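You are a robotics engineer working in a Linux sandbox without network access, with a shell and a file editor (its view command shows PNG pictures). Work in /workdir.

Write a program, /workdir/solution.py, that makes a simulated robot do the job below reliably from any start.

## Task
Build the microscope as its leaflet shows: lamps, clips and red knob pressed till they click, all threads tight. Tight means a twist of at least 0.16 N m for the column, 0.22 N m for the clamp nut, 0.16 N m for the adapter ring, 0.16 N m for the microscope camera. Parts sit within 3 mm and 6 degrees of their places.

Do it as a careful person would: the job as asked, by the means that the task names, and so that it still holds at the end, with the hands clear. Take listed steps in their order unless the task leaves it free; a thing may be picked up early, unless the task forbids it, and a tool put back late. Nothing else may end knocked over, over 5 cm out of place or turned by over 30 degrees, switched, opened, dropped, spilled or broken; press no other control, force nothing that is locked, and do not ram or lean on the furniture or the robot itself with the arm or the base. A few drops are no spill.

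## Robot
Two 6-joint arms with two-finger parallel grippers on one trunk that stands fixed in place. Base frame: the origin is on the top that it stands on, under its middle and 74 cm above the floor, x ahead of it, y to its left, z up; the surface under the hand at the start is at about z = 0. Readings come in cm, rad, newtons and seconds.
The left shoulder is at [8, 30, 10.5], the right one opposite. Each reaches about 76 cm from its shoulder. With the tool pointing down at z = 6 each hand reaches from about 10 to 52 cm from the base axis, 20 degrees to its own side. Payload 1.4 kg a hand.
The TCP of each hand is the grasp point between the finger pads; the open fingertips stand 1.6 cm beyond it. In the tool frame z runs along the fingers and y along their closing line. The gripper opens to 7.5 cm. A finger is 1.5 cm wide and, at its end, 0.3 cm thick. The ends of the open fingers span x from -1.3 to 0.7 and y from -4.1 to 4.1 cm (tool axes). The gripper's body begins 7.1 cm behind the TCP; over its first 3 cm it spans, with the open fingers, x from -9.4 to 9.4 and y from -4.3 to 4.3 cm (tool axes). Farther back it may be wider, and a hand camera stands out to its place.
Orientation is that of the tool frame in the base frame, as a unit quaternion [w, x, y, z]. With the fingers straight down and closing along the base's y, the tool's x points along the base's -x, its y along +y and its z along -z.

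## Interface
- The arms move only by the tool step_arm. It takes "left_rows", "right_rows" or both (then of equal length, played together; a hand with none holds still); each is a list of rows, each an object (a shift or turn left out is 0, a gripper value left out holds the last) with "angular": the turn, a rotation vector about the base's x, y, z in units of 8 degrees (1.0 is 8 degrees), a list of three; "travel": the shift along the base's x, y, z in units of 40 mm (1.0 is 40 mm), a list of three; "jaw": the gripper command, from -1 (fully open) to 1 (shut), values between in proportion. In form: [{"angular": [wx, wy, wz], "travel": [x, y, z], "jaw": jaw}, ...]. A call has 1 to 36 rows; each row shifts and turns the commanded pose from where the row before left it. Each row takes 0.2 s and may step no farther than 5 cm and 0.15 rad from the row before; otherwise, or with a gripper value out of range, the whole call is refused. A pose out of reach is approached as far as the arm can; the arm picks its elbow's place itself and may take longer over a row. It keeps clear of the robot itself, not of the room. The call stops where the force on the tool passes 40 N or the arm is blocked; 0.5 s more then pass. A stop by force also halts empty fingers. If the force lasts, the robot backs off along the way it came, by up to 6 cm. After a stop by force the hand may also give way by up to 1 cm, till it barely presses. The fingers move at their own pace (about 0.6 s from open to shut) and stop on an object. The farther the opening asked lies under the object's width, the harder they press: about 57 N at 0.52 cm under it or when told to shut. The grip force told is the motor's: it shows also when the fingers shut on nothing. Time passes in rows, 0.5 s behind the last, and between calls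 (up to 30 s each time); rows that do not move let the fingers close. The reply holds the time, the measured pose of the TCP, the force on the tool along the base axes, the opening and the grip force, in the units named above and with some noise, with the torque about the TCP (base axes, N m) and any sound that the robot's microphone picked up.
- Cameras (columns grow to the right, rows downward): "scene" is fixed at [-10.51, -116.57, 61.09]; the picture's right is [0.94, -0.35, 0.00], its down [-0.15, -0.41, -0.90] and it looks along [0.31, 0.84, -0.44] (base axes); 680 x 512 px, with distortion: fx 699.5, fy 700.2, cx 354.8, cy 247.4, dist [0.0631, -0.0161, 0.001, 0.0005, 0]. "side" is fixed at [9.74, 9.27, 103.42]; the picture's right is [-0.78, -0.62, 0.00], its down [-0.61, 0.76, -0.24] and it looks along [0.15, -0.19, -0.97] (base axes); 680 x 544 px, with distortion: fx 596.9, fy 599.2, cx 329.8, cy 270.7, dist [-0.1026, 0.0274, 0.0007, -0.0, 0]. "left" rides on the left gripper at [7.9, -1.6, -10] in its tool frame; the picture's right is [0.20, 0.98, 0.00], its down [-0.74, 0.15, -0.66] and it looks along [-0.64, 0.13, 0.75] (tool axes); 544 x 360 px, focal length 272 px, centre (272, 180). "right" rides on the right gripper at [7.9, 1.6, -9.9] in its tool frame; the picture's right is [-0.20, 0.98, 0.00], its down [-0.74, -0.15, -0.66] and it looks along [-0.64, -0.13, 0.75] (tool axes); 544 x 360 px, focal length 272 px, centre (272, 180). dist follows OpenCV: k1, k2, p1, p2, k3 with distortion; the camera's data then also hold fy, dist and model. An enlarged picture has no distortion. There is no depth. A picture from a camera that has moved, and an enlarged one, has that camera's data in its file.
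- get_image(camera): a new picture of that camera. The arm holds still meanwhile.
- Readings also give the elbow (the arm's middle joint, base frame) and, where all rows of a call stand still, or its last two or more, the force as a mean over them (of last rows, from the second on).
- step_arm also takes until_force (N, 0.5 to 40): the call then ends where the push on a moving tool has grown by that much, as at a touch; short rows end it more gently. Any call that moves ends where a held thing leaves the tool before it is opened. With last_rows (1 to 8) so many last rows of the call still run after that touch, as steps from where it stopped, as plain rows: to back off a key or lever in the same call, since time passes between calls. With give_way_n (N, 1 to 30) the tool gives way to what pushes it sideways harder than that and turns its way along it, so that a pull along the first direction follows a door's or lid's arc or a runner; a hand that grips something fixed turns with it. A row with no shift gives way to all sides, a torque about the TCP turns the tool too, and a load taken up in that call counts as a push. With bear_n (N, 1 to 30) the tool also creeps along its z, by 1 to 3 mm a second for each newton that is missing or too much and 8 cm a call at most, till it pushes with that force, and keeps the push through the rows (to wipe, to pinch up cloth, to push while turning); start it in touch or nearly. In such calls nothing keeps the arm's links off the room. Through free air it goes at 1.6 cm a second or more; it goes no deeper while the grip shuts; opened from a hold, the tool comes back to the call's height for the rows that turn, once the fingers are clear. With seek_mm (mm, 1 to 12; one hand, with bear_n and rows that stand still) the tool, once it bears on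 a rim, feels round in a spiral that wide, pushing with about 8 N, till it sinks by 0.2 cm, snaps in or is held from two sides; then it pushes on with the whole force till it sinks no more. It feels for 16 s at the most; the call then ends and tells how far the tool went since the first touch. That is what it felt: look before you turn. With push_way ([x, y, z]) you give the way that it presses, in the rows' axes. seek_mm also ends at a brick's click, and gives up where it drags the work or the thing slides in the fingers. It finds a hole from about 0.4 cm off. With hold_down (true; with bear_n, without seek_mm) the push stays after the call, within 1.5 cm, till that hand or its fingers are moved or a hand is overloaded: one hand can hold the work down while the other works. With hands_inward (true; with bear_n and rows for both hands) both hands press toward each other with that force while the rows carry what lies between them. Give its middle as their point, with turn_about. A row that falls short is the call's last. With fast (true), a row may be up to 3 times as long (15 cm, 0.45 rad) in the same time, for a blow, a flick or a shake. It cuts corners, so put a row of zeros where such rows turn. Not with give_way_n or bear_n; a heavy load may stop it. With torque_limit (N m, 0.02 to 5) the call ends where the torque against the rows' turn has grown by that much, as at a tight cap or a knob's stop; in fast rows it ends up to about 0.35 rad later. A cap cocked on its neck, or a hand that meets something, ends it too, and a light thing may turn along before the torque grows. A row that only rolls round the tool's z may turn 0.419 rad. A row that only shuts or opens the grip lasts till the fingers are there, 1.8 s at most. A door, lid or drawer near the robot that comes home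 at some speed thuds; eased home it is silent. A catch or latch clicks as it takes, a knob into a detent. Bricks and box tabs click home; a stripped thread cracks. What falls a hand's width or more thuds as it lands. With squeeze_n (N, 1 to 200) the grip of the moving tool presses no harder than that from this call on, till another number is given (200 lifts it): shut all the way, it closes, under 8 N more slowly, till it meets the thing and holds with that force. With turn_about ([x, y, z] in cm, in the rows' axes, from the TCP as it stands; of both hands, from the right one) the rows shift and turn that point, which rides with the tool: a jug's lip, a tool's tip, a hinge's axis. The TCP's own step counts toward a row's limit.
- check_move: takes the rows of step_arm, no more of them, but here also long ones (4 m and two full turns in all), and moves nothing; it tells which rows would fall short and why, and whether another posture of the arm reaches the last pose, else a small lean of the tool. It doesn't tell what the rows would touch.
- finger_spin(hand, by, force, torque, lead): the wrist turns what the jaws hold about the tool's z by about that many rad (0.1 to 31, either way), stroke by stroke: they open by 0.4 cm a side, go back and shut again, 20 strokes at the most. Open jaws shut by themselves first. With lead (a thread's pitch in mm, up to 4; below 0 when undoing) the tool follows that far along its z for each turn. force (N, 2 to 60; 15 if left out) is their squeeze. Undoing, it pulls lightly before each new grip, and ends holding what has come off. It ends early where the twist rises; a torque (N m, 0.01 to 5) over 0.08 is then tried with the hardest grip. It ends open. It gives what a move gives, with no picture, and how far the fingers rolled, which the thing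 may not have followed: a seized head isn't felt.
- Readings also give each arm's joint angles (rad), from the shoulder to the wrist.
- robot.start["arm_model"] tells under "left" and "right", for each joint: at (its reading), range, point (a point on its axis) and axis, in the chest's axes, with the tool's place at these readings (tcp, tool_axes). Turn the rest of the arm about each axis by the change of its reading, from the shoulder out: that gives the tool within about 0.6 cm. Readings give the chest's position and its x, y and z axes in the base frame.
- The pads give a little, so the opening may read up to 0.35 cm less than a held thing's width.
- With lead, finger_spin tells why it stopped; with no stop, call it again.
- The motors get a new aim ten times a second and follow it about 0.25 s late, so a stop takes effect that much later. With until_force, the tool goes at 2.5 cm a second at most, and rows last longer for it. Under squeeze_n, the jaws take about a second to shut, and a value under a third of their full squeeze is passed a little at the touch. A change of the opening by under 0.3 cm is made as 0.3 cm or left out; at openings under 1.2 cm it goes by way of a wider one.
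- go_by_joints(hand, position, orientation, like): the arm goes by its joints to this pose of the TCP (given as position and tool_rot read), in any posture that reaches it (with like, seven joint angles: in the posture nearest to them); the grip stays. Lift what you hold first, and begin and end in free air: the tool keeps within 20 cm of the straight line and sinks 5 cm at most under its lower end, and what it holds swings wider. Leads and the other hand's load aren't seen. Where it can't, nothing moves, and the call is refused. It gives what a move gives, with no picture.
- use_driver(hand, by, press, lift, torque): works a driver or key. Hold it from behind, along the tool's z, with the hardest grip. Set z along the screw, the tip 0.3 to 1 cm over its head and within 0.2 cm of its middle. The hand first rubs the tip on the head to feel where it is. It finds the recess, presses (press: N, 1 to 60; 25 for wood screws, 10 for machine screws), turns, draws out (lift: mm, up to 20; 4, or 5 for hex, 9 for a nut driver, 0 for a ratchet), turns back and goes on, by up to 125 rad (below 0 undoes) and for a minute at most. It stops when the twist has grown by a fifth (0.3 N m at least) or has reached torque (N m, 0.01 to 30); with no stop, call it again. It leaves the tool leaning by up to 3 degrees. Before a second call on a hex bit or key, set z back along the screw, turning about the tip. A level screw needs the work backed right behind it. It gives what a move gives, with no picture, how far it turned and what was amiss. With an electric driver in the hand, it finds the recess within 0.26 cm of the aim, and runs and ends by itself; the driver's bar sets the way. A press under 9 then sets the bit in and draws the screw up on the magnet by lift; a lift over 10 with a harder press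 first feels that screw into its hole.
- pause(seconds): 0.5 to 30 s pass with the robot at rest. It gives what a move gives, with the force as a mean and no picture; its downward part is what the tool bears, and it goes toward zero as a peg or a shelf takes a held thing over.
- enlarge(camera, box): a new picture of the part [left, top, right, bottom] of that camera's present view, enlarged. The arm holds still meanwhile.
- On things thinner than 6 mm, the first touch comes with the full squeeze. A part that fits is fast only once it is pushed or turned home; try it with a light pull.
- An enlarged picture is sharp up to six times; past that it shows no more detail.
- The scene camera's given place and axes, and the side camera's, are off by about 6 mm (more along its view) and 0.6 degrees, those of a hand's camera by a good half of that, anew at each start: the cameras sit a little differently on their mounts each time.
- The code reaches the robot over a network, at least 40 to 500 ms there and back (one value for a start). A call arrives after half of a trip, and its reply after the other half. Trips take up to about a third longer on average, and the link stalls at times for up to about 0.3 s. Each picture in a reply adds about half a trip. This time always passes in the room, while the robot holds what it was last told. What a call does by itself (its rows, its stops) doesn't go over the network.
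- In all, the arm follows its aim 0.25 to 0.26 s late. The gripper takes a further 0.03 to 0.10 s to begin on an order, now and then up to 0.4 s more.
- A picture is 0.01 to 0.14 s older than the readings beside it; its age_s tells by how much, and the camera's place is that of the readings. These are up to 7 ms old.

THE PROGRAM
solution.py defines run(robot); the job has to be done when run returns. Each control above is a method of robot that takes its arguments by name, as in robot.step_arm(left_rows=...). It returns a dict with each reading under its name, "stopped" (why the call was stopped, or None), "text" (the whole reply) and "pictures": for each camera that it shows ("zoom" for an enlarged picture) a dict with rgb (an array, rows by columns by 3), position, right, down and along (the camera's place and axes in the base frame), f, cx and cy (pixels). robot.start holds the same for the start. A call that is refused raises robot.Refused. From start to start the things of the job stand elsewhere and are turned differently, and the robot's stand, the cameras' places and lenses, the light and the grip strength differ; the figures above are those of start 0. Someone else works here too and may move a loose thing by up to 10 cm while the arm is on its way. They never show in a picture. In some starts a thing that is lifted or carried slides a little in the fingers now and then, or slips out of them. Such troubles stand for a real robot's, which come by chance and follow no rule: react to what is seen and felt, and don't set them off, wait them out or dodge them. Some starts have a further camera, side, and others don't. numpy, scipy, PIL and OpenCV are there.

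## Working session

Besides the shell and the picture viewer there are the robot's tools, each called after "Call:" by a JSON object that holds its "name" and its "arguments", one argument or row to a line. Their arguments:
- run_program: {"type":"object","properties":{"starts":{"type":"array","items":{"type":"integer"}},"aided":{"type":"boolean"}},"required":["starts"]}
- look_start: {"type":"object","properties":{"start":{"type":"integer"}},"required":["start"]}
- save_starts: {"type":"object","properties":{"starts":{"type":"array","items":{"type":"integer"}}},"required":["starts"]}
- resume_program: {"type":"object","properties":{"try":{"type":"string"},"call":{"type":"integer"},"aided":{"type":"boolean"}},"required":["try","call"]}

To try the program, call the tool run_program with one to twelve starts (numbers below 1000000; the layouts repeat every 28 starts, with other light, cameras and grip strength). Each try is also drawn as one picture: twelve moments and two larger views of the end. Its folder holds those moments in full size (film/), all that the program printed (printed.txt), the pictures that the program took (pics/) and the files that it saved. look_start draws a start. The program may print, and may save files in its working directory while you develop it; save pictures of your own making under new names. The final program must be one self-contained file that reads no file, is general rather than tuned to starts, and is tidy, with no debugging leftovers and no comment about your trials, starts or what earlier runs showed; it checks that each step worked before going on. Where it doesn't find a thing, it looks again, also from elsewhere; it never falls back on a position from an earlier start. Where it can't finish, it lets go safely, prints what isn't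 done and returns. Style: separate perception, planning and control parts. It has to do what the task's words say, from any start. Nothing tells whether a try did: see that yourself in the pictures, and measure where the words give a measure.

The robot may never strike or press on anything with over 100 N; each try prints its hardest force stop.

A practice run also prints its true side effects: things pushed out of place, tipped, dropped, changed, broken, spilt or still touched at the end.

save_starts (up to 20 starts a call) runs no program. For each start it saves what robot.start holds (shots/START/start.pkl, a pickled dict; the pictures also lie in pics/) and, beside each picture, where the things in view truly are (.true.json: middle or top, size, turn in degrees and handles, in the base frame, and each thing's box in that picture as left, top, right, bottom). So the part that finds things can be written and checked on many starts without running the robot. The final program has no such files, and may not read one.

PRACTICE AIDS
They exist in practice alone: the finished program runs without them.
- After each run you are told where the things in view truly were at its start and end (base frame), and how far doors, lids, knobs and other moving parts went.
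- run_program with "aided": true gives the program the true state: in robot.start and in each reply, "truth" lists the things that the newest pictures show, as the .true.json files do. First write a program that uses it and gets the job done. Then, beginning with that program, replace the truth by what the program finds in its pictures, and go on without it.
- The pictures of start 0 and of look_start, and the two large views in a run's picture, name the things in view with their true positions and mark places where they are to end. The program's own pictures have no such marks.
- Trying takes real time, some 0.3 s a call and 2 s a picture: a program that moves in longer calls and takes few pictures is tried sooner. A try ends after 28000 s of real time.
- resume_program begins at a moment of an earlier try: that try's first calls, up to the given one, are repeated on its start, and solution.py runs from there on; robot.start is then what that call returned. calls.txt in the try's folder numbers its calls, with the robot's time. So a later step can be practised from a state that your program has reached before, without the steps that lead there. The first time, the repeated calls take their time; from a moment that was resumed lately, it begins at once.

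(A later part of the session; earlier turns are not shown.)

```bash
cd /workdir && cat src/k_job.py
```

```text
from j_crew import *

# =====================================================================================
# The job, part 1: taking a part and bringing it home.
# =====================================================================================


class Load:
    """A part in a hand.  yaw is how it is to stand on its seat, and slide the height at which it is let go."""

    def __init__(self, belief, name, taking):
        self.belief, self.name, self.part = belief, name, PARTS[name]
        self.planned, self.hand, self.grip = taking, taking.hand, taking.grip
        self.yaw = self.slide = 0.0
        self.clicks_before = np.inf

    @property
    def hold(self):
        return inv(self.belief.place(self.name)) @ self.belief.place(self.hand)

    def taking(self):
        """The hold as it has turned out."""
        taking = copy(self.planned)
        taking.hold = self.hold
        return taking

    def seat(self, z=0.0):
        return seat_of(self.belief, self.name, z, self.yaw)

    def tool(self, z=0.0):
        return self.seat(z) @ self.hold

    def miss(self):
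        return untwist(inv(self.seat()) @ self.belief.place(self.name))

    def pin(self):
        """An arm that is held by its far end may turn in the fingers, but its sleeve stays on the column."""
        self.belief.loosen(self.name, spread(0.02, 0.5, self.grip.middle))
        self.belief.fuse(self.name, self.part.host, self.part.seat @ upright(0, 0, 0, self.yaw + self.miss()[5]),
                         np.diag([400.0, 400, 100, 0, 0, 0]))

    def swung(self, z):
        """The tool pose that gives the part a height and its yaw, and leaves the rest to what guides it."""
        miss, tool = self.miss(), self.belief.place(self.hand)
        return shifted(turned(tool, -EZ * miss[5], self.belief.place(self.name)[:3, 3]), EZ * (z - miss[2]))


class Handler(Crew):
    def __init__(self, robot, belief=None):
        super().__init__(robot, belief)
        self.load, self.steadied, self.clicked, self.screwed, self.clamped = None, None, set(), set(), False
        self.holds_used, self.attempt = {name: [] for name in PARTS}, 0

    def planner(self, name):
        return Planner(self.belief, name, self.holds_used[name], self.attempt)

    # ---------------------------------------------------------------- taking

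    def hover(self, name, choices):
        """Bring an open hand near a part for the best hold that can be come at; tells the hold and the way back."""
        for _, taking in choices:
            hand, tool = taking.hand, self.belief.place(name) @ taking.hold
            above = way_out(self.room(hand, other_arm=not self.may_move(OTHER[hand])), tool, taking.body)
            if above is not None:
                self.holds_used[name].append((hand, tool))
                self.arms[hand].open(taking.grip.opening)
                self.go(hand, self.arms[hand].posture(above), [tool])
                log("TAKE", name, hand, taking.lean / DEG, taking.heading / DEG, taking.grip.tip, taking.grip.at)
                return taking, above[:3, 3] - tool[:3, 3]
        raise NoWay(f"no way to take the {name}")

    def close_on(self, name, choices, squeeze=200):
        """Shut a hand on a part where it is."""
        belief = self.belief
        taking, back = self.hover(name, choices)
        arm, root = self.arms[taking.hand], belief.root(name)
        if root not in SIDE:
            belief.loosen(root, in_plane(belief.place(root), 0.2, 1.0))
        if belief.parent[name] in (None, "tray"):
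            belief.loosen(name, in_plane(belief.place(name), 0.15, 4 * shows_yaw(name)))
        self.eyes.measure_all(self.eyes.picture(arm.hand))
        seen = self.inspect(arm.hand, name, points_of(name, belief.place(name)))
        self.heed()
        if not seen and not self.confirm(name, OTHER[arm.hand]):
            raise Missing(name)
        arm.line(shifted(belief.place(name) @ taking.hold, 0.5 * back))
        self.inspect(arm.hand, name, points_of(name, belief.place(name)))
        arm.approach(belief.place(name) @ taking.hold)
        log("at grasp", untwist(inv(belief.place(name) @ taking.hold) @ arm.tool) * SHOW)
        self.shut_on(name, taking, squeeze)
        return taking

    def shut_on(self, name, taking, squeeze):
        arm = self.arms[taking.hand]
        width = arm.shut(squeeze)
        log("width", width, taking.grip.width)
        if abs(width + 0.1 - taking.grip.width) > 0.37:
            arm.open(taking.grip.opening)
            raise Trouble(f"the {name} is not between the fingers as it should be")

    def grasp(self, name, choices):
        belief, taking = self.belief, self.close_on(name, choices)
        fingers, grip = taking.hand + " fingers", taking.grip
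        local = inv(belief.place(fingers)) @ belief.place(name)
        middle = apply(local, grip.middle)
        doubt = spread(0.12, (2.5, 2.5, 5 * shows_yaw(name)), grip.middle)
        belief.put(name, shifted(local, -EY * middle[1]), doubt, fingers)
        self.load = Load(belief, name, taking)
        return self.load

    def pick_up(self, name, choices):
        load = self.grasp(name, choices)
        arm = self.arms[load.hand]
        arm.weight = load.part.weight
        arm.line(shifted(arm.tool, EZ * (load.part.lift + 2.0)), step=0.6)
        seen = self.inspect(arm.hand, name, points_of(name, self.belief.place(name)))
        log("in hand", seen, untwist(load.planned.hold @ self.belief.local[name]) * SHOW, "force", arm.force)

    def open_up(self, load, local, doubt, parent):
        """Let go of a part, which then is expected at some place on a parent, and draw the hand away."""
        arm, was = self.arms[load.hand], (shape_of(load.name), self.belief.place(load.name))
        arm.relax()
        arm.open(load.grip.ajar)
        self.belief.put(load.name, local, doubt, parent)
        self.load, self.swept = None, []
        self.withdraw(load.hand, [was])

    # ---------------------------------------------------------------- changing the hold

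    def put_aside(self, load, place):
        arm, name = self.arms[load.hand], load.name
        self.go(load.hand, arm.posture(shifted(place @ load.hold, 3 * EZ)), [place @ load.hold])
        self.remeasure(load, points_of(name, place), [load.hand])
        arm.settle(shifted(place @ load.hold, 0.6 * EZ), 0.2)
        arm.line(shifted(place @ load.hold, -0.3 * EZ), step=0.3, rest=1)
        there = self.belief.place(name)
        log("aside", untwist(inv(place) @ there) * SHOW)
        there = upright(*there[:2, 3], 0, yaw_of(there))
        self.open_up(load, there, in_plane(there, 0.4, 4), None)
        if not self.confirm(name, load.hand):
            raise Missing(name)

    def hand_over(self, load, place, taker):
        giver = self.arms[load.hand]
        self.go(load.hand, giver.posture(place @ load.hold))
        self.remeasure(load, points_of(load.name, place), [load.hand])
        self.grasp(load.name, [(0, taker)])
        self.arms[taker.hand].weight, giver.weight = load.part.weight, 0.0
        giver.open(load.grip.opening)
        self.withdraw(load.hand)
        self.park(load.hand)

    def fetch(self, name):
        """Get a part into a hold in which it can be put home; tells how to put it."""
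        for _ in range(5):
            planner, load = self.planner(name), self.load
            if load is None:
                self.pick_up(name, planner.first_holds(self.free_spots(name)))
                continue
            ways = puttings(planner.without[load.hand], name, load.grip, load.hold)
            if ways:
                return ways[0]
            spots = self.free_spots(name)
            for _, way in (planner.detours([(0.0, load.taking())], spots) or planner.detours([(0.0, load.planned)], spots)
                           or planner.resting_places(load.planned, spots))[:1]:
                log("DETOUR", way.place[:3, 3], yaw_of(way.place) / DEG, way.taker and way.taker.lean / DEG)
                if way.taker:
                    self.hand_over(load, way.place, way.taker)
                else:
                    self.put_aside(load, way.place)
        raise NoWay(f"no hold in which the {name} can be put home")

    # ---------------------------------------------------------------- bringing home

    def remeasure(self, load, points, hands=None, tried=None):
        """Measure afresh how a part sits in the hand after it was carried, with both cameras if need be."""
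        belief, name = self.belief, load.name
        belief.loosen(name, spread(0.1, 2.0, load.grip.middle))
        belief.loosen("base", in_plane(belief.place("base"), 0.1, 0.4))
        points = np.vstack([points, points_of(name, belief.place(name))])
        seen, self.eyes.seen, self.eyes.missed = [], set(), set()
        for hand in hands or (load.hand, OTHER[load.hand]):
            if hand == load.hand:
                self.eyes.measure_all(self.eyes.picture(hand))
            else:
                self.watch(hand, name, points, tried)
            seen.append(self.inspect(hand, name, points))
            log("remeasured", hand, int(seen[-1]), load.miss() * SHOW)
        if not any(seen):
            raise Missing(name)
        if not hands and "base" in self.eyes.missed - self.eyes.seen and not self.confirm("base", OTHER[load.hand]):
            raise Missing("base")

    def check(self, load):
        """Measure a held part against what it goes onto."""
        points = np.vstack([points_of(load.name, self.belief.place(load.name)), load.seat(load.miss()[2] - 1.5)[:3, 3]])
        if not any([self.inspect(hand, load.name, points) for hand in SIDE]):
            self.remeasure(load, points)

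    def bring(self, load, putting):
        arm, part = self.arms[load.hand], load.part
        load.yaw, load.slide = putting.yaw, putting.slide
        stops = [load.tool(z) for z in np.linspace(part.depth + 1.2, load.slide, 4)]
        self.go(load.hand, arm.posture(stops[0]), stops[1:])
        self.keep_free(load.hand, stops + [shifted(stops[-1], -5 * EZ)] * (part.joint == "click"))
        self.remeasure(load, points_of(load.name, load.seat(part.depth - part.lead)))

    def align(self, load, height):
        arm = self.arms[load.hand]
        arm.line(load.tool(height), step=0.7)
        for _ in range(3):
            self.check(load)
            for _ in range(3):
                if np.hypot(*load.miss()[:2]) > 0.08 or np.linalg.norm(load.miss()[3:]) > 0.8 * DEG:
                    arm.correct(load.tool(height))
            log("aligned", load.miss() * SHOW)
            if np.hypot(*load.miss()[:2]) < 0.12:
                break

    def sink(self, load, height, enough, step, shake=0.3):
        """Lower a held part to a height, and shake it gently if it stops short of enough."""
        arm = self.arms[load.hand]
        arm.line(load.tool(height), step=step)
        log("lowered", height, load.miss() * SHOW, arm.force)
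        if load.miss()[2] > enough:
            arm.line(load.tool(height), push=3, rest=2)
            log("nudged", load.miss() * SHOW, arm.force)
        if load.miss()[2] > enough:
            arm.wiggle(load.tool(load.miss()[2] - 0.3), shake, 3)
            log("wiggled", load.miss() * SHOW, arm.force)
        return load.miss()[2] <= enough

    def enter(self, load, end):
        """Start a held part into its fit, which it is to follow down to some height."""
        arm, part = self.arms[load.hand], load.part
        gate = part.depth - part.lead
        if part.lead:
            arm.settle(load.tool(part.depth + 0.45), 0.2)
        tried = []
        for shake in (0.3, 0.45, 0.6):
            self.align(load, gate + 0.45)
            if self.sink(load, max(end, gate - 0.9), max(end + 0.2, gate - 0.5), 0.25, shake):
                return
            arm.line(load.tool(gate + 0.8), step=0.5)
            self.remeasure(load, points_of(load.name, load.seat(gate)), tried=tried)
        raise Trouble(f"the {load.name} doesn't go in")

    def slide_down(self, load, end):
        start = load.miss()[2]
        for height in np.linspace(start, end, 2 + int(abs(start - end) / 2))[1:]:
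            if not self.sink(load, height, height + 0.35, 0.5):
                break

    def square_up(self, load):
        """Turn a part that is guided by its fit to its yaw."""
        arm, height = self.arms[load.hand], min(load.miss()[2], load.slide)
        for _ in range(4):
            if self.clamped and load.name in ARMS:
                load.pin()
            self.check(load)
            askew = abs(load.miss()[5])
            log("squaring", load.miss() * SHOW)
            if askew < 0.5 * load.part.play:
                break
            arm.relax()
            arm.settle(load.swung(height), 0.15, 4, 0.3 * load.part.play)
            self.allow_creep(askew / DEG * (load.name in ARMS))

    def has_clicked(self, load):
        if self.arms[load.hand].clicks > load.clicks_before:
            self.clicked.add(load.name)
        return load.name in self.clicked

    def press(self, load):
        """Push harder and harder until the part clicks.  One that is a little askew jams, so the firmest pushes rock it."""
        arm, tool = self.arms[load.hand], load.swung(load.miss()[2])
        q, start, last = arm.posture(tool), load.miss(), 0
        for push in (10, 15, 20, 24, 28, 31, 34, 37):
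            stopped, last = arm.bear(q, last, push), push
            if push >= load.part.snap and not stopped and not self.has_clicked(load):
                stopped = arm.rock(tool, load.seat()[:3, 3], 3.5 * DEG, push)
            log("push", push, arm.force, load.miss() * SHOW, self.has_clicked(load), stopped)
            if stopped or self.has_clicked(load) or np.hypot(*(load.miss() - start)[:2]) > 1.0:
                break
        arm.send([arm.aim_for(q)], step=1.0, rest=2)
        self.has_clicked(load)

    def set_home(self, load):
        """Take a part that is in its fit the rest of the way, and let it go."""
        part = load.part
        if part.joint == "loose" and load.miss()[2] > load.slide + 0.15:
            self.slide_down(load, load.slide)
        if not part.any_yaw:
            self.square_up(load)
        if part.joint == "click" and not self.has_clicked(load):
            self.press(load)
        miss = load.miss()
        self.open_up(load, *self.landing(load))
        log("let go", miss * SHOW)
        self.examine(load.name, miss[2])

    def landing(self, load):
        """Where a part in its fit comes to rest once it is free, with what doubt, and on what."""
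        part = load.part
        rest = self.rest_of(load.name) @ upright(0, 0, part.rest * (part.joint == "thread"), load.yaw + load.miss()[5])
        return rest, spread((0.1, 0.1, 0.25), (1.5, 1.5, 3 * shows_yaw(load.name))), part.host

    def deliver(self, load, putting):
        self.bring(load, putting)
        load.clicks_before = self.arms[load.hand].clicks
        self.enter(load, load.slide if load.part.joint == "loose" else load.part.rest - 0.1)
        self.set_home(load)

    # ---------------------------------------------------------------- holding the work

    def holds_in_place(self, name):
        """Holds on a seated part by a free hand, well away from the other one if that can't make room."""
        place = self.belief.place(name)
        for cost, taking in self.planner(name).in_place()[:80]:
            hand, other = taking.hand, OTHER[taking.hand]
            if self.may_move(hand) and (self.may_move(other) or arms_apart(
                    self.belief, {hand: joints_for(hand, place @ taking.hold), other: None}) > 3):
                yield cost, taking

    def take_in_place(self, name, choices, yaw=0.0):
        """Take hold of a part on its host, on which it is to have some yaw."""
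        load = self.grasp(name, choices)
        load.yaw = load.miss()[5] if load.part.any_yaw else yaw
        load.clicks_before = self.arms[load.hand].clicks
        self.keep_free(load.hand, [self.arms[load.hand].tool, load.tool()])
        self.remeasure(load, points_of(name, load.seat()))
        return load

    def steady(self, choices):
        """Take hold of the screen bracket, and keep it level and true."""
        load = self.take_in_place("screen bracket", choices)
        self.load, self.steadied, self.swept = None, load, []
        if not self.clamped:
            self.arms[load.hand].settle(load.tool(), 0.1)
        self.square_up(load)
        self.belief.put("washer", PARTS["washer"].seat, spread(0.06, 1), "base")

    def let_be(self):
        load, self.steadied = self.steadied, None
        if load is not None:
            self.set_down_in_place(load)

    def set_down_in_place(self, load):
        local = load.part.seat @ upright(0, 0, 0, load.yaw + load.miss()[5])
        self.open_up(load, local, spread((0.1, 0.1, 0.15), (2, 2.5, 1.5 * shows_yaw(load.name))), load.part.host)

    # ---------------------------------------------------------------- looking at the work

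    def rest_of(self, name):
        return PARTS[name].seat if self.clamped else PARTS[name].seat @ PARTS[name].sag

    def miss_of(self, name):
        """How far a part on its host is from its seat."""
        local = inv(self.rest_of(name)) @ self.belief.local[name]
        return untwist(local @ upright(0, 0, 0, -yaw_of(local) * PARTS[name].any_yaw))

    def allow_creep(self, degrees):
        for name in ARMS:
            if self.belief.parent[name] == "base":
                self.belief.loosen(name, spread(0, np.array([0.25, 0.25, 1]) * degrees))

    def yaw_on_base(self, name):
        """The yaw of a part that looks the same after half a turn."""
        return wrap(yaw_of(inv(self.belief.place("base")) @ self.belief.place(name)), np.pi)

    def examine(self, name, let_go_at=0.0):
        """Measure a part on its host; it may have stuck anywhere up to the height at which it was let go."""
        belief, tried = self.belief, []
        local, doubt, host = belief.local[name], belief.doubt(name, belief.parent[name]), belief.parent[name]
        guesses = [local @ upright(0, 0, z) for z in (0, *np.arange(let_go_at, 0.9, -1.2))]
        points = np.vstack([points_of(name, belief.place(host) @ guess) for guess in guesses[:2]])
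        for attempt in range(4):
            hands = [hand for hand in SIDE if self.sees(hand, name, points) > 0.3]
            if attempt or not hands:
                hands = sorted(SIDE, key=lambda hand: -SIDE[hand] * points[0, 1])[attempt % 2:][:1]
                self.watch(hands[0], name, points, tried, 0.55)
            views = [self.survey_site(hand, name, points) for hand in hands]
            for guess in guesses:
                belief.put(name, guess, doubt, host)
                if any([self.eyes.measure(view, name, 0.62).sound for view in views]) and self.miss_of(name)[2] > -0.35:
                    log("END", name, self.miss_of(name) * SHOW)
                    return
        raise Missing(name)
```

```bash
cd /workdir && cat src/m_build.py src/l_screw.py
```

```text
from l_screw import *

# =====================================================================================
# The job, part 3: the order of things, and what to do when a step has not come off.
# =====================================================================================


class Builder(Handler):
    def __init__(self, robot, belief=None):
        super().__init__(robot, belief)
        self.done, self.eased = [], 0.0

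    def build(self):
        self.persist(self.survey)
        for name in PARTS:
            self.persist(self.install, name)
            self.done.append(name)
            checkpoint(self, name)
        self.persist(self.stand_back)

    def install(self, name):
        self.find_all()
        self.allow_settling()
        if self.belief.parent[name] != PARTS[name].host:
            putting = self.fetch(name)
            self.deliver(self.load, putting)
        self.finish(name)

    def finish(self, name):
        """Do what is left to do with a part that is on its host."""
        if PARTS[name].thread and name not in self.screwed:
            {"column": self.screw, "nut": self.clamp, "adapter": self.run_on, "camera": self.ratchet}[name](name)
            self.screwed.add(name)
        for _ in range(3):
            if not self.is_home(name):
                self.set_right(name)
        if not self.is_home(name):
            raise Trouble(f"the {name} is not home")
        self.settle_down(name)
        if name in ("camera", "monitor"):
            self.secure((1.1 if name == "camera" else 1.45) * DEG)

    def stand_back(self):
        for hand in SIDE:
            self.park(hand)

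    # ---------------------------------------------------------------- parts on their hosts

    def is_home(self, name):
        part, miss = PARTS[name], self.miss_of(name)
        return miss[2] < 0.25 and abs(miss[5]) < 3 * DEG and (part.joint != "click" or name in self.clicked)

    def set_right(self, name):
        """Take hold of a part on its host again, to turn it, lower it or press it home."""
        log("REDO", name)
        self.set_home(self.take_in_place(name, self.holds_in_place(name)))

    def settle_down(self, name):
        """Take a part to be on its seat, turned as it was last seen."""
        local = self.rest_of(name) @ upright(0, 0, 0, yaw_of(inv(PARTS[name].seat) @ self.belief.local[name]))
        self.belief.put(name, local, spread((0.04, 0.04, 0.06), (0.7, 0.7, shows_yaw(name))), PARTS[name].host)

    def allow_settling(self):
        """Parts that lie loosely on the microscope may have shifted a little."""
        for name in self.done:
            if PARTS[name].joint == "loose":
                self.belief.loosen(name, spread(0.02, (0.4, 0.4, 0.6 * shows_yaw(name))))

    # ---------------------------------------------------------------- threads

    def screw(self, name):
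        screwing = Screwing(self, name)
        screwing.tighten()
        screwing.leave()

    def clamp(self, name):
        self.screw(name)
        self.clamped, self.eased = True, 0.0
        for clamped in (*ARMS, "washer"):
            self.settle_down(clamped)

    def run_on(self, name):
        """Run the adapter down till the lens turns along; it is drawn tight together with the camera."""
        screwing = Screwing(self, name)
        screwing.run_down(-0.05, 4.3)
        screwing.leave()

    def ratchet(self, name):
        ratchet = Ratchet(self, name)
        ratchet.run_down(-0.05, 4.3 if self.miss_of(name)[2] > 0.1 else 1.5)
        ratchet.tighten()
        ratchet.face_front()
        ratchet.leave()

    # ---------------------------------------------------------------- the three arms on the column

    def measure_arms(self):
        """Measure against the base how those of the arms are turned that are not held."""
        belief, arms = self.belief, [name for name in ARMS if self.belief.parent[name] == "base"]
        for name in arms:
            self.settle_down(name)
        self.allow_creep(2.0)
        points = np.vstack([points_of(name, belief.place(name))[::3] for name in ("base", "column", *arms)])
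        for asides in ((0.45, 1.4), (1.4, 0.45)):
            for hand, aside in zip(SIDE, asides):
                front = belief.place("base")[:3, :3] @ unit((-aside * SIDE[hand], -1, 0.9))
                self.view_from(hand, points, 28, lambda way: 5 * np.linalg.norm(way - front), belief.arm_things(OTHER[hand]))
                self.survey_site(hand, None, points)
            doubts = {name: np.sqrt(belief.doubt(name, "base")[5, 5]) for name in arms}
            log("ARMS", np.array([self.miss_of(name)[5] for name in arms]) / DEG, np.array([*doubts.values()]) / DEG)
            if max(doubts.values()) < 0.33 * DEG:
                break
        if max(doubts.values()) > DEG:
            raise Missing(max(doubts, key=doubts.get))
        return {name: self.miss_of(name)[5] for name in arms}

    def swing(self, name, yaw=0.0):
        """Turn a clamped arm to a yaw."""
        log("SWING", name, yaw / DEG)
        load = self.take_in_place(name, self.holds_in_place(name), yaw)
        for held in (load, self.steadied, load) if self.steadied else (load,):
            self.square_up(held)
        self.set_down_in_place(load)

    def true_arms(self, within):
        """The arms creep round the column when they are worked on.  Under the nut they turn as one, unless one is held."""
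        for attempt in range(5):
            yaws = self.measure_arms()
            low, high = min(yaws.values()), max(yaws.values())
            if max(-low, high) < within + 0.1 * attempt * DEG:
                return
            self.eased += max(0, -yaws["screen bracket"])
            anchors = anchorings(self.belief, self.planner) if high - low > 1.2 * within else []
            if not anchors:
                self.swing("focus arm", yaws["focus arm"] - (low + high) / 2)
                continue
            self.steady(anchors)
            for name in ("focus arm", "lamp bracket"):
                if abs(self.measure_arms()[name]) > 0.7 * within:
                    self.swing(name)
            self.let_be()
        raise Trouble("the arms don't stay true")

    def secure(self, within):
        """Turning the arms back may ease the nut, and tightening the nut drags the arms along."""
        self.true_arms(within)
        if self.eased > 8 * DEG:
            self.clamp("nut")
            self.true_arms(within)

    # ---------------------------------------------------------------- when a step has not come off

    def free_load(self, load):
        """Draw a held part out of its fit, or tell that it has left the hand."""
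        arm, miss = self.arms[load.hand], load.miss()
        in_fit = np.hypot(*miss[:2]) < 1.0 and miss[2] < load.part.depth + 0.5
        if abs(arm.shut() + 0.15 - load.grip.width) > 0.6:
            if in_fit:
                self.belief.put(load.name, *self.landing(load))
            else:
                self.belief.hang(load.name, None)
            self.load, arm.weight = None, 0.0
            return False
        if load.name in self.done or self.has_clicked(load):
            self.set_down_in_place(load)
        elif in_fit:
            with suppress(Trouble):
                arm.line(load.swung(load.part.depth + 1.2), step=0.5)
        return True

    def clear_hands(self):
        self.swept, self.busy = [], set()
        self.let_be()
        for hand, arm in self.arms.items():
            if not self.belief.held(hand):
                arm.relax()
                if arm.reply.get(hand + "_finger_force", 0) > 5:
                    arm.open(min(self.belief.opening[hand] + 1.2, OPEN))
                self.withdraw(hand)

    def recover(self, trouble):
        """Get the hands clear and the belief right again."""
        belief, load = self.belief, self.load
        missing = trouble.name if isinstance(trouble, Missing) else None
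        if load is not None and not self.free_load(load):
            missing = load.name
        self.clear_hands()
        if missing and belief.root(missing) not in SIDE:
            for name in reversed(belief.lineage(missing)):
                if name in PARTS and belief.parent[name] is None or not self.relocate(name):
                    return self.find_again(name)
        elif isinstance(trouble, NoWay):
            for hand in filter(self.may_move, SIDE):
                with suppress(NoWay):
                    self.park(hand)

    def persist(self, step, *arguments):
        last = None
        for self.attempt in range(8):
            try:
                if last:
                    self.recover(last)
                return step(*arguments)
            except (Trouble, np.linalg.LinAlgError) as trouble:
                log("TROUBLE", trouble)
                checkpoint(self, "trouble")
                last = trouble
        raise last

    def lay_down(self):
        """Put whatever is in a hand on a free spot of the table."""
        if self.load is not None and self.free_load(self.load) and self.load is not None:
            for _, way in self.planner(self.load.name).resting_places(self.load.taking(), self.free_spots(self.load.name))[:1]:
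                self.put_aside(self.load, way.place)

    def give_up(self, trouble):
        for step in (self.lay_down, self.clear_hands, self.stand_back):
            with suppress(Trouble):
                step()
        print(f"Stopped: {trouble}. Not done: {', '.join(name for name in PARTS if name not in self.done) or 'standing back'}.")


def run(robot):
    builder = Builder(robot)
    try:
        builder.build()
        print("The microscope is built.")
    except (Trouble, np.linalg.LinAlgError) as trouble:
        builder.give_up(trouble)
from k_job import *

# =====================================================================================
# The job, part 2: threads.
# =====================================================================================


class Screwing:
    """One hand at a part on its thread, turning it stroke by stroke; at is the hand's angle along the stroke."""

    def __init__(self, crew, name):
        self.crew, self.belief, self.name, self.thread = crew, crew.belief, name, PARTS[name].thread
        self.on_lens, self.twists = "lens" in self.belief.lineage(name), []
        self.turning = self.prepare(*self.choose())
        self.arm, self.at, self.turned = crew.arms[self.turning.hand], self.turning.length / 2, 0.0
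        log("TURN", name, self.arm.hand, self.turning.lean / DEG, self.turning.length / DEG, self.turning.grip.tip)
        room = crew.room(self.arm.hand, other_arm=not crew.may_move(OTHER[self.arm.hand]))
        self.hover = way_out(room, self.arc(self.at)[0], self.turning.body)
        if self.hover is None:
            raise NoWay(f"no way to the {name}")
        self.arm.open(self.turning.grip.round_about)
        crew.go(self.arm.hand, self.arm.posture(self.hover), self.turning.arc(0, self.turning.length)[::3])
        crew.eyes.measure_all(crew.eyes.picture(self.arm.hand))
        if not self.look() and not crew.confirm(name, OTHER[self.arm.hand]):
            raise Missing(name)
        self.arm.line(self.arc(self.at)[0])

    def choose(self):
        """How one hand is to turn the part, and how the other one is to hold what would turn along."""
        belief, name, drags = self.belief, self.name, self.thread.drags
        ways = ([way for _, way in steadied_turnings(belief, name, self.crew.planner)] if drags else
                [(turning, None) for turning in turnings(belief, name)])
        for turning, taking in ways[:25]:
            stops = [(turning, turning.tool(turning.length / 2, 0.1))]
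            stops += [(taking, belief.place(drags) @ taking.hold)] if drags else []
            if all(way_out(self.crew.room(way.hand, other_arm=False), tool, way.body) is not None for way, tool in stops):
                return turning, taking
        raise NoWay(f"no way to turn the {name}")

    def prepare(self, turning, taking):
        if taking:
            self.crew.steady([(0, taking)])
        return turning

    @property
    def height(self):
        return self.crew.miss_of(self.name)[2]

    def arc(self, end):
        return self.turning.arc(self.at, end, self.height)[1:]

    def look(self):
        foot = points_of(self.name, self.belief.place(self.name) @ upright(0, 0, -1), (-1, 5.5))
        return self.crew.inspect(self.arm.hand, self.name, foot)

    def square(self, angle):
        """The first angle from a given one on at which the fingers meet the part's faces squarely."""
        if is_round(self.name):
            return angle
        yaw = yaw_of(inv(PARTS[self.name].seat) @ self.belief.local[self.name])
        return angle + (self.turning.first - angle - yaw + 3 * DEG) % (np.pi / 2) - 3 * DEG

    def reach_back(self, start):
        """Swing the open hand to where the next stroke can begin."""
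        for opening in (self.turning.grip.round_about, None):
            goal = self.square(start)
            if opening or abs(goal - self.at) > 2 * DEG:
                self.arm.line(*self.arc(goal), step=1.9, opening=opening)
                self.at = goal
                self.look()

    def steered(self, tools):
        """Strokes on the lens tend to swing the focus arm round the column: lean against that on the way."""
        if not self.on_lens or self.crew.busy:
            return tools
        swing = np.clip(1.5 * ARM_LENGTH * self.crew.miss_of("focus arm")[5], -0.8, 0.8)
        aside = swing * self.belief.place("focus arm")[:3, 0]
        return [shifted(tool, -aside * min(1, (len(tools) - 1 - i) / 2)) for i, tool in enumerate(tools)]

    def turn(self, end, squeeze):
        """Grip the part if need be, and turn it; tells the twist at the end, or None if the fingers came off."""
        arm, belief, angle = self.arm, self.belief, end - self.at
        grip = dict(opening=0, squeeze_n=squeeze) if belief.opening[arm.hand] > self.turning.grip.width + 0.4 else {}
        try:
            arm.line(*self.steered(self.arc(end)), push=2, step=1.9, rest=1, **grip)
            twist = np.sign(angle) * arm.twist(belief.place(self.name)[:3, 3])
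        except Trouble:
            twist, short = None, rotvec(arm.tool @ inv(self.turning.tool(end)))[2]
            end, angle = end - short, angle - short
        self.at, self.turned = end, self.turned + max(angle, 0.1)
        belief.local[self.name] = belief.local[self.name] @ upright(0, 0, 0, -angle)
        belief.loosen(self.name, spread((0.008, 0.008, 0.04 * abs(angle)), (0.2, 0.2, 5 * shows_yaw(self.name))))
        belief.loosen("base", in_plane(belief.place("base"), 0.01, 0.05, 0, 0))
        self.crew.allow_creep(0.8 if self.on_lens else 0.35)
        self.twists.append(twist or 0.0)
        log("turn", angle / DEG, twist, arm.force, self.crew.miss_of("focus arm")[5] / DEG if self.on_lens else 0.0, self.height, belief.opening[arm.hand])
        return twist

    def stroke(self, squeeze, most=np.inf):
        """One stroke, in short pieces where it may meet a firm seat; tells the twist at its end."""
        self.reach_back(max(0, (self.turning.length - most) / 2) if is_round(self.name) else 0)
        end, wary = min(self.turning.length, self.at + most), self.height < 0.17 and not self.on_lens
        for angle in np.linspace(self.at, end, 2 + int((end - self.at) / (36 * DEG)) * wary)[1:]:
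            twist = self.turn(angle, squeeze)
            if twist is None or twist > 0.24:
                break
        return twist or 0.0

    def run_down(self, height, turns=9.0):
        """Turn till the part is down to a height or meets with a twist; tells whether it came to that."""
        goal = self.turned + 2 * np.pi * turns
        while self.turned < goal:
            if self.height < height or self.stroke(self.thread.squeeze) > 0.24:
                return True
        return False

    def tighten(self):
        """Turn on till a fresh grip, too, meets with more than the twist that is asked for and the arm's own friction."""
        squeeze = self.thread.squeeze
        for _ in range(8):
            if not self.run_down(-np.inf):
                raise Trouble(f"the {self.name} turns without getting tight")
            twist = self.stroke(squeeze, 25 * DEG)
            friction = np.clip(np.median(self.twists[:5]), 0.03, 0.15)
            if max(twist - 0.2, np.mean(self.twists[-4:]) - friction - 0.06) > self.thread.tight:
                return
            squeeze = min(squeeze * (1.25 if twist > 0.2 else 1), 200)
        raise Trouble(f"the {self.name} doesn't get tight")

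    def leave(self):
        self.arm.line(*self.arc(self.turning.length / 2), step=1.9, opening=self.turning.grip.round_about)
        self.look()
        self.arm.line(self.hover)
        self.crew.let_be()


class Ratchet(Screwing):
    """A hand at the camera, whose lens lies loosely in its arm.

    While the other hand holds the lens, a turn of the camera draws both threads between them tight; while it doesn't,
    all three parts turn together."""

    def prepare(self, turning, taking):
        self.pinch, self.holder = taking, self.crew.arms[taking.hand]
        self.low = turning.whole.first - turning.first
        self.high = self.low + turning.length
        log("RATCHET", self.low / DEG, self.high / DEG, taking.lean / DEG, taking.heading / DEG)
        return turning.whole

    def pull(self):
        """One stroke against the held lens, in short pieces; tells the greatest twist."""
        most = 0.0
        for angle in np.linspace(self.low, self.high, 2 + int((self.high - self.low) / (10 * DEG)))[1:]:
            twist = self.turn(angle, self.thread.squeeze)
            most = max(most, twist or 0.0)
            if twist is None or most > self.thread.tight + 0.2:
                break
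        self.arm.relax()
        return most

    def tighten(self):
        """Pull till two strokes running meet with more than the twist asked for and the arm's own friction."""
        crew, squeeze, twists = self.crew, self.thread.squeeze, []
        self.reach_back(max(0, self.low - np.pi / 2))
        self.turn(self.low, squeeze)
        crew.busy.add(self.arm.hand)
        crew.close_on(self.thread.drags, [(0, self.pinch)], squeeze)
        while len(twists) < 14:
            twists.append(self.pull())
            self.holder.open(self.pinch.grip.ajar)
            if len(twists) > 1 and min(twists[-2:]) > self.thread.tight + 0.2:
                return self.dismiss_holder()
            self.turn(self.low, squeeze)
            squeeze *= 1.2 if 0.2 < twists[-1] <= self.thread.tight + 0.2 else 1
            crew.shut_on(self.thread.drags, self.pinch, squeeze)
        raise Trouble(f"the {self.name} doesn't get tight")

    def dismiss_holder(self):
        self.holder.relax()
        self.holder.open(self.pinch.grip.opening)
        self.crew.withdraw(self.holder.hand)
        self.crew.park(self.holder.hand, [self.arm.posture(tool) for tool in self.turning.arc(0, self.turning.length)[::3]])
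        self.crew.busy.clear()

    def face_front(self):
        """Turn the camera till it is square with the base."""
        for _ in range(6):
            self.reach_back(0)
            askew = self.crew.yaw_on_base(self.name)
            log("askew", askew / DEG)
            if abs(askew) < 1.5 * DEG:
                break
            self.turn(min((self.at + askew + 4 * DEG) % np.pi - 4 * DEG, self.turning.length), self.thread.squeeze)
```

```bash
cd /workdir && cat src/j_crew.py src/i_control.py
```

```text
from i_control import *

# =====================================================================================
# Control, part 2: the two arms together, getting about and looking.
# =====================================================================================

TRAY_ZONE = Shape(box((31, 50), (-43, -22), (9, 21), BLACK))
SURVEY = (("left", (33, -9), 1.0), ("left", (38, 12), 1.0), ("left", (20, 8), 1.0), ("left", (22, 26), 1.0),
          ("left", (30, -8), 0.6), ("right", (33, -13), 1.0), ("right", (32, -27), 1.0), ("right", (34, -42), 1.0))
SHOW = np.array([1, 1, 1, 57.3, 57.3, 57.3])


def log(*words):
    pass


def checkpoint(*words):
    pass


class Missing(Trouble):
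    """A thing that is not where it was thought to be."""

    def __init__(self, name):
        super().__init__(f"the {name} is not where it should be")
        self.name = name


class Quest:
    """What is known of a thing that is sought: its possible poses and area, and shapes to keep clear of meanwhile."""

    def __init__(self, poses, area, ghosts=()):
        self.poses, self.area, self.ghosts = poses, area, ghosts


def rest_postures(hand):
    """Postures that are out of the way, swung out farther and farther."""
    tool = pose(arm_foot(hand) + (19, 5 * SIDE[hand], 21), tool_turn(15 * DEG * SIDE[hand], 24 * DEG))
    return [joints_for(hand, turned(tool, EZ * SIDE[hand] * angle * DEG, arm_foot(hand))) for angle in (0, 25, 50, 75)]


def points_of(name, place, heights=(-np.inf, np.inf)):
    """Some points on a part, between two heights on it."""
    skin = shape_of(name).skin(1.0)
    skin = skin[(skin[:, 2] > heights[0]) & (skin[:, 2] < heights[1])]
    return apply(place, skin[thinned(len(skin), 60)])


class Crew:
    def __init__(self, robot, belief=None):
        self.belief = belief or Belief()
        self.eyes = Eyes(robot, self.belief)
        self.arms = {hand: Arm(robot, self.belief, hand) for hand in SIDE}
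        self.sought = {name: Quest(laid_out(name), KIT_AREA) for name in ON_TABLE}
        self.sought["tray"].ghosts = [(TRAY_ZONE, np.eye(4))]
        self.swept, self.busy, self.bench = [], set(), None

    def room(self, hand, extra=(), **options):
        """As long as something is sought, the hand keeps above the tallest part."""
        ghosts = [ghost for quest in self.sought.values() for ghost in quest.ghosts]
        return Room(self.belief, hand, extra=[*extra, *ghosts], level=9.7 if self.sought else 0, **options)

    def may_move(self, hand):
        return hand not in self.busy and not self.belief.held(hand)

    def rise(self, arm):
        """Up from the start pose, straight at first, leaning out as the wrist needs it."""
        tool = arm.tool
        across = np.cross(EZ, unit((tool[:3, 3] - arm_foot(arm.hand)) * (1, 1, 0)))
        stages = [(tool[2, 3] + 2.5, 3), (18, 13)] + [(25.5, 29)] * (arm.hand == "right")
        raised = [(shifted(tool, EZ * (z - tool[2, 3])), lean) for z, lean in stages]
        arm.line(*[turned(t, -across * lean * DEG, t[:3, 3]) for t, lean in raised], step=1.5)

    def park(self, hand, stops=(None,)):
        """Rest an arm well away from some postures of the other one."""
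        def apart(q):
            return min(5.0, *[arms_apart(self.belief, {hand: q, OTHER[hand]: stop}) for stop in stops])

        self.arms[hand].go(max(rest_postures(hand), key=apart), self.room(hand))

    def heed(self):
        """A part that has been seen to be gone from its place on the table may now be in the way anywhere."""
        for name in sorted(self.eyes.gone & set(PARTS)):
            self.eyes.gone.remove(name)
            if self.belief.knows(name) and self.belief.parent[name] is None:
                raise Missing(name)

    def go(self, hand, q, later=()):
        """Move one arm, and first the other one out of its way, also for the tool poses that come later."""
        self.heed()
        arm, other = self.arms[hand], OTHER[hand]
        stops = [q] + [arm.posture(tool) for tool in later]
        if self.may_move(other) and any(arms_apart(self.belief, {hand: s, other: None}) < 4.5 for s in stops):
            self.park(other, stops)
        try:
            arm.go(q, self.room(hand))
        except NoWay:
            if self.may_move(other):
                self.park(other, [*stops, *np.linspace(arm.joints, q, 3)])
            arm.go(q, self.room(hand, apart=2.5))

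    def keep_free(self, hand, tools):
        """Keep the other arm out of the space that this one is about to use."""
        arm = self.arms[hand]
        self.swept = [thing for tool in tools for thing in self.belief.arm_things(hand, arm.posture(tool))]

    def withdraw(self, hand, extra=()):
        """Draw a hand straight away from whatever it is close to."""
        arm, room = self.arms[hand], self.room(hand, extra, apart=0.5)
        if room.clearance(arm.joints, room.body()) < 1.2:
            away = way_out(room, arm.tool, room.body())
            with suppress(Trouble):
                arm.line(shifted(arm.tool, -2.5 * arm.tool[:3, 2]) if away is None else away)

    # ---------------------------------------------------------------- finding things

    def view_from(self, hand, points, distance, dislike, things=()):
        """Take a free hand to the best viewpoint for some points that it can get to."""
        arm, room = self.arms[hand], self.room(hand, swept=self.swept, apart=4.0)
        for _, q in zip(range(10 * self.may_move(hand)), viewpoints(room, points, distance, dislike, things)):
            with suppress(NoWay):
                if effort(q, arm.joints) > 3:
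                    arm.go(q, self.room(hand), 1)
                return

    def look_at(self, spot, distance, steepness, hand, sure=0.6):
        """Look for things round a spot on the table."""
        other = OTHER[hand]
        if self.may_move(other) and np.linalg.norm(self.arms[other].tool[:2, 3] - spot[:2]) < 22:
            self.park(other)
        self.view_from(hand, [spot], distance, lambda way: 4 * abs(steepness - way[2]))
        self.look_round(hand, sure)

    def look_round(self, hand, sure=0.6):
        """Look for all that is sought; a smaller thing in the very place of a find was a piece of that one."""
        belief, view = self.belief, self.eyes.picture(hand)
        self.eyes.measure_fingers(view)
        self.eyes.measure_all(view)
        for name, quest in list(self.sought.items()):
            if name == "base" or belief.knows("base"):
                if self.eyes.search(view, name, quest.poses, quest.area, 0.47 if name == "tray" else sure):
                    log("found", name, untwist(belief.place(name)) * SHOW)
                    del self.sought[name]
                    for other in belief.clashing(shape_of(name), belief.place(name)):
                        if other != name and other in PARTS and belief.parent[other] is None:
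                            log("mistaken", other)
                            belief.forget(other)
                            self.sought[other] = Quest((laid_out if self.bench is None else any_way)(other), quest.area)
                    if belief.riders(name):
                        self.eyes.measure_all(view)

    def survey(self):
        for arm in self.arms.values():
            if arm.tool[2, 3] < 17:
                self.rise(arm)
        for hand, spot, steepness in SURVEY:
            self.look_at(np.array([*spot, 0]), 30, steepness, hand)
        self.find_all()
        self.bench = np.array([self.belief.place(name)[:2, 3] for name in self.belief.names()])

    def free_spots(self, name):
        """Spots on the part of the table where the kit was laid out, those between a part and the base first."""
        edges = ConvexHull(self.bench).equations
        spots = np.mgrid[16:45:4, -30:27:4].reshape(2, -1).T
        spots = spots[(spots @ edges[:, :2].T + edges[:, 2]).max(1) < 0]
        return spots[np.argsort(np.linalg.norm(spots - 0.5 * self.belief.place(name)[:2, 3] - (13, -3), axis=1))]

    def find(self, name):
        """Look for a thing that is not known: first where there is a hint of it, then all over the table."""
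        spots = [np.array([x, y, 0]) for y in (24, 8, -8, -24, -40) for x in (22, 38)]
        steepness = cycle((0.8, 0.95, 0.65))
        for sure in (0.6, 0.53, 0.47):
            left, followed = list(spots), []
            while left and name in self.sought:
                spot = self.eyes.hints.pop(name, (0, None))[1]
                if spot is None or sum(np.linalg.norm(spot - old) < 3 for old in followed) >= 2:
                    spot = left.pop(0)
                followed.append(spot)
                log("looking for", name, spot)
                hands = sorted(SIDE, key=lambda hand: (not self.may_move(hand), -SIDE[hand] * (spot[1] + 5)))
                self.look_at(spot, 22 + shape_of(name).reach, next(steepness), hands[0], sure)
        if name in self.sought:
            raise Trouble(f"the {name} is not to be found")

    def find_all(self):
        for _ in range(2 * len(self.sought)):
            if self.sought:
                self.find(next(iter(self.sought)))

    def find_again(self, name):
        """Look for a thing that has been moved or has fallen, first round the place where it was."""
        belief = self.belief
        was = apply(belief.place(name), shape_of(name).middle) * (1, 1, 0)
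        tall = [name, *belief.riders(name)] if belief.parent[name] or belief.riders(name) else []
        self.sought[name] = Quest(any_way(name), TABLE_AREA, [(shape_of(thing), belief.place(thing)) for thing in tall])
        self.eyes.hints[name] = 0.3, was
        self.eyes.gone.discard(name)
        belief.forget(name)
        self.look_round(min(SIDE, key=lambda hand: np.linalg.norm(self.arms[hand].tool[:3, 3] - was)))
        self.find_all()

    # ---------------------------------------------------------------- measuring things

    def survey_site(self, hand, name, points):
        """A picture enlarged round some points, in which the parts in place, but for one, have been measured."""
        belief, view = self.belief, self.eyes.close_up(hand, points)
        for other in belief.names():
            if other != name and belief.root(other) == "base":
                self.eyes.measure(view, other, 0.6)
        return view

    def inspect(self, hand, name, points):
        view = self.survey_site(hand, name, points)
        fit = self.eyes.measure(view, name, 0.55)
        return fit.sound or fit.count > 60 and self.eyes.measure_widely(view, name)

    def confirm(self, name, hand):
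        """Whether a thing is about where it should be, as seen by a hand's camera that is brought to look."""
        points = points_of(name, self.belief.place(name))
        if self.sees(hand, name, points) < 0.5:
            self.watch(hand, name, points, height=0.7)
        return self.inspect(hand, name, points)

    def relocate(self, name):
        """Whether a thing is about where it should be, as seen from any of several sides."""
        place, tried = self.belief.place(name), []
        points = points_of(name, place)
        circle = np.vstack([points_of(name, place @ upright(0, 0, 0, yaw)) for yaw in np.arange(4) * np.pi / 2])
        for hand in 2 * sorted(SIDE, key=lambda hand: -SIDE[hand] * points[0, 1]):
            self.watch(hand, name, points, tried, 0.65)
            if self.inspect(hand, name, points):
                return True
            if self.belief.parent[name] and shows_yaw(name) and self.eyes.measure_turned(self.eyes.close_up(hand, circle), name):
                return True
        return False

    def sees(self, hand, name, points):
        """The share of some points on a part that a hand's camera sees from where it is."""
        belief = self.belief
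        eye, local = belief.place(hand + " eye")[:3, 3], apply(inv(belief.place(hand + " eye")), points)
        inside = (np.abs(FOCAL * local[:, :2]) < PICTURE / 2 * local[:, 2:]).all(1) & (local[:, 2] < 32)
        things = belief.things([name]) + belief.hand_things(hand) + belief.arm_things(OTHER[hand])
        return inside.mean() * share_seen(eye, points, things)

    def watch(self, hand, name, points, tried=None, height=0.4):
        """Bring a hand's camera to see some points across the other camera's line of sight, from a side not tried."""
        belief, middle, tried = self.belief, np.mean(points, axis=0), [] if tried is None else tried
        first = unit(belief.place(OTHER[hand] + " eye")[:3, 3] - middle)

        def dislike(way):
            return 3 * (way @ first) ** 2 + 2 * abs(way[2] - height) + sum(15 * max(0, way @ old - 0.8) for old in tried)

        self.view_from(hand, points, 20, dislike, belief.things([name]) + belief.arm_things(OTHER[hand]))
        tried.append(unit(belief.place(hand + " eye")[:3, 3] - middle))
        self.eyes.measure_all(self.eyes.picture(hand))
from h_grasp import *

# =====================================================================================
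# Control: the arms' moves.  Poses are true ones and are turned into readings here.
# =====================================================================================

STIFFNESS = np.array([80.0, 80.0, 80.0, 10.0, 10.0, 10.0])
MOST_TRIM = np.array([0.9, 0.9, 1.3, 0.05, 0.05, 0.05])


def offset(a, b):
    """Shift and turn from pose b to pose a, along the base's axes."""
    return np.r_[a[:3, 3] - b[:3, 3], rotvec(a[:3, :3] @ b[:3, :3].T)]


def row(a, b):
    return {"travel": ((b[:3, 3] - a[:3, 3]) / 4).tolist(),
            "angular": (rotvec(b[:3, :3] @ a[:3, :3].T) / (8 * DEG)).tolist()}


def in_steps(poses, step, turn):
    """The poses, filled in so that each lies within a step and a turn of the one before."""
    fine = poses[:1]
    for a, b in zip(poses, poses[1:]):
        distance, angle = gap(a, b)
        count = int(max(distance / step, angle / min(turn, 0.145))) + 1
        fine += [blend(a, b, (i + 1) / count) for i in range(count)]
    return fine


class Arm:
    """The joints are springs: aim is the pose that they pull toward, trim makes up for their friction."""

    def __init__(self, robot, belief, hand):
        self.robot, self.belief, self.hand, self.error = robot, belief, hand, belief.errors[hand]
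        self.reply, self.clicks = None, 0
        self.read(robot.start)
        self.aim, self.trim, self.weight = self.reading, np.zeros(6), 0.0

    def read(self, reply):
        self.reply = reply
        self.clicks += bool(re.search(r"heard:.*(snap|click)", reply["text"]))
        for hand in SIDE:
            if hand + "_joint angles" in reply:
                self.belief.read_joints(hand, np.delete(reply[hand + "_joint angles"], 2))
                self.belief.opening[hand] = float(np.clip(reply[hand + "_finger_gap"], 0, OPEN))

    @property
    def joints(self):
        return self.error.true_joints()

    @property
    def tool(self):
        return self.belief.place(self.hand)

    @property
    def reading(self):
        return chain(self.hand, self.error.q)[0]

    @property
    def force(self):
        return np.array(self.reply.get(self.hand + "_mean force", self.reply[self.hand + "_ft_force"]))

    def twist(self, about):
        """The torque (N m) that resists a clockwise turn about an upright axis through a point."""
        return self.reply[self.hand + "_ft_torque"][2] + np.cross(self.tool[:3, 3] - about, self.reply[self.hand + "_ft_force"])[2] / 100

    def aim_for(self, q, push=0.0):
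        """The aim that brings the arm to a posture and has it push straight down there (N)."""
        q = self.error.read_joints(q) + (push - self.weight) * weight_torques(self.hand, q) / STIFFNESS
        aim = chain(self.hand, q)[0]
        trimmed = joints_for(self.hand, pose(aim[:3, 3] + self.trim[:3], rot(self.trim[3:]) @ aim[:3, :3]))
        return chain(self.hand, np.clip(q if trimmed is None else trimmed, JOINT_LOW + 0.005, JOINT_HIGH - 0.005))[0]

    def send(self, aims, step=4.8, turn=0.145, rest=0, opening=None, **options):
        """Set the fingers and lead the aim through some poses; tells why the arm was stopped, or None."""
        aims = in_steps([self.aim, *aims], step, turn)
        aims = aims[:opening is not None] + aims + aims[-1:] * rest
        for first in range(0, len(aims) - 1, 36):
            some = aims[first:first + 37]
            rows = [row(a, b) for a, b in zip(some, some[1:])]
            if opening is not None and first == 0:
                rows[0] = {"jaw": float(1 - 2 * opening / OPEN)}
            try:
                self.read(self.robot.step_arm(**{self.hand + "_rows": rows}, **options))
            except self.robot.Refused as refusal:
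                return f"the move was refused ({refusal})"
            self.aim = some[-1]
            if self.reply["stopped"]:
                self.aim, self.trim = self.reading, np.zeros(6)
                return self.reply["stopped"]
            short = re.search(r"out of reach.*?row (\d+): (.*?); short by ([\d.]+) cm and ([\d.]+) rad", self.reply["text"])
            if short:
                last, asked = some[int(short[1]) - 1:int(short[1]) + 1]
                distance, angle = gap(last, asked)
                self.aim = blend(asked, last, min(1, (float(short[3]) + 20 * float(short[4])) / (distance + 20 * angle + 1e-6)))
                return short[2]
        return None

    def follow(self, path, room, body):
        """Go along a path of postures, slowly where there is little room."""
        aims, pace, self.trim = [], 0.8, np.zeros(6)
        for a, b in zip(path, path[1:]):
            length, s = room.sweep(a, b, body), 0.0
            turn = sum(gap(*[chain(self.hand, a + t * (b - a))[0] for t in ts])[1] for ts in ((0, 0.5), (0.5, 1)))
            while s < 1:
                clear = room.clearance(a + s * (b - a), body, 4.0)
                pace = np.clip(min(pace + 1.0, 0.7 + 0.9 * clear, 1.0 + 0.6 * (1 - s) * length), 0.8, 4.0)
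                s = min(1.0, s + min(pace / length, 0.12 / (turn + 1e-6)))
                aims.append(self.aim_for(a + s * (b - a)))
        return self.send(aims)

    def go(self, goal, room, rounds=3):
        """Go to a posture by a free path.  Where an empty hand comes to rest tells where the robot truly aims."""
        body = room.body()
        stopped = self.follow(room.path(self.joints, goal, body, rounds), room, body)
        if stopped:
            raise (NoWay if "other arm" in stopped else Trouble)(f"the {self.hand} arm was stopped on its way: {stopped}")
        if not self.belief.held(self.hand):
            self.aim = blend(self.aim, self.reading, 0.5)

    def posture(self, tool):
        q = joints_for(self.hand, tool)
        if q is None:
            raise Trouble(f"out of the {self.hand} arm's reach")
        return q

    def line(self, *tools, step=1.0, push=0.0, **options):
        """Go straight through some tool poses."""
        stopped = self.send([self.aim_for(self.posture(tool), push) for tool in tools], step, 0.08 * step, **options)
        if stopped:
            raise Trouble(f"the {self.hand} hand was stopped: {stopped}")

    def correct(self, tool, gain=0.9):
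        """Aim beyond a pose by as much as friction has kept the arm from it."""
        self.trim = np.zeros(6)
        trim = offset(self.aim, self.aim_for(self.joints)) - (1 - gain) * offset(tool, self.tool)
        self.trim = np.clip(trim, -MOST_TRIM, MOST_TRIM)
        self.line(tool, step=0.7)

    def relax(self):
        """Stop pushing and bearing, and stay."""
        self.weight, self.trim = 0.0, np.zeros(6)
        self.send([self.aim_for(self.joints)], step=1.2)

    def wiggle(self, tool, radius, push):
        circle = [radius * np.array([np.cos(a), np.sin(a), 0]) for a in np.arange(13) * np.pi / 3]
        self.line(*[shifted(tool, by) for by in circle], tool, push=push, rest=1)

    def settle(self, tool, within=0.1, tries=3, skew=0.8 * DEG):
        self.line(tool, step=0.7)
        for _ in range(tries):
            distance, angle = gap(self.tool, tool)
            if distance > within or angle > skew:
                self.correct(tool)

    def approach(self, tool):
        """Settle at a pose, or just short of it where the robot goes no farther."""
        try:
            self.settle(tool, 0.12)
        except Trouble:
            if gap(self.tool, tool)[0] > 0.6:
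                raise

    def bear(self, q, start, end):
        """Raise or lower the downward push that the arm makes in a posture."""
        pushes = np.linspace(start, end, 2 + int(abs(end - start) / 2.5))[1:]
        return self.send([self.aim_for(q, push) for push in pushes], rest=3)

    def rock(self, tool, about, angle, push):
        """Keep up a push while the hand leans round a point in a narrow cone."""
        cone = [turned(tool, angle * np.array([np.cos(a), np.sin(a), 0]), about) for a in np.arange(9) * np.pi / 4]
        postures = [joints_for(self.hand, leaning) for leaning in (*cone, tool)]
        return self.send([self.aim_for(q, push) for q in postures if q is not None], 0.5, 0.03, rest=2)

    def open(self, opening):
        if abs(opening - self.belief.opening[self.hand]) > 0.15:
            self.send([], opening=opening)

    def shut(self, force=200):
        self.send([], opening=0, squeeze_n=force)
        return self.belief.opening[self.hand]
```

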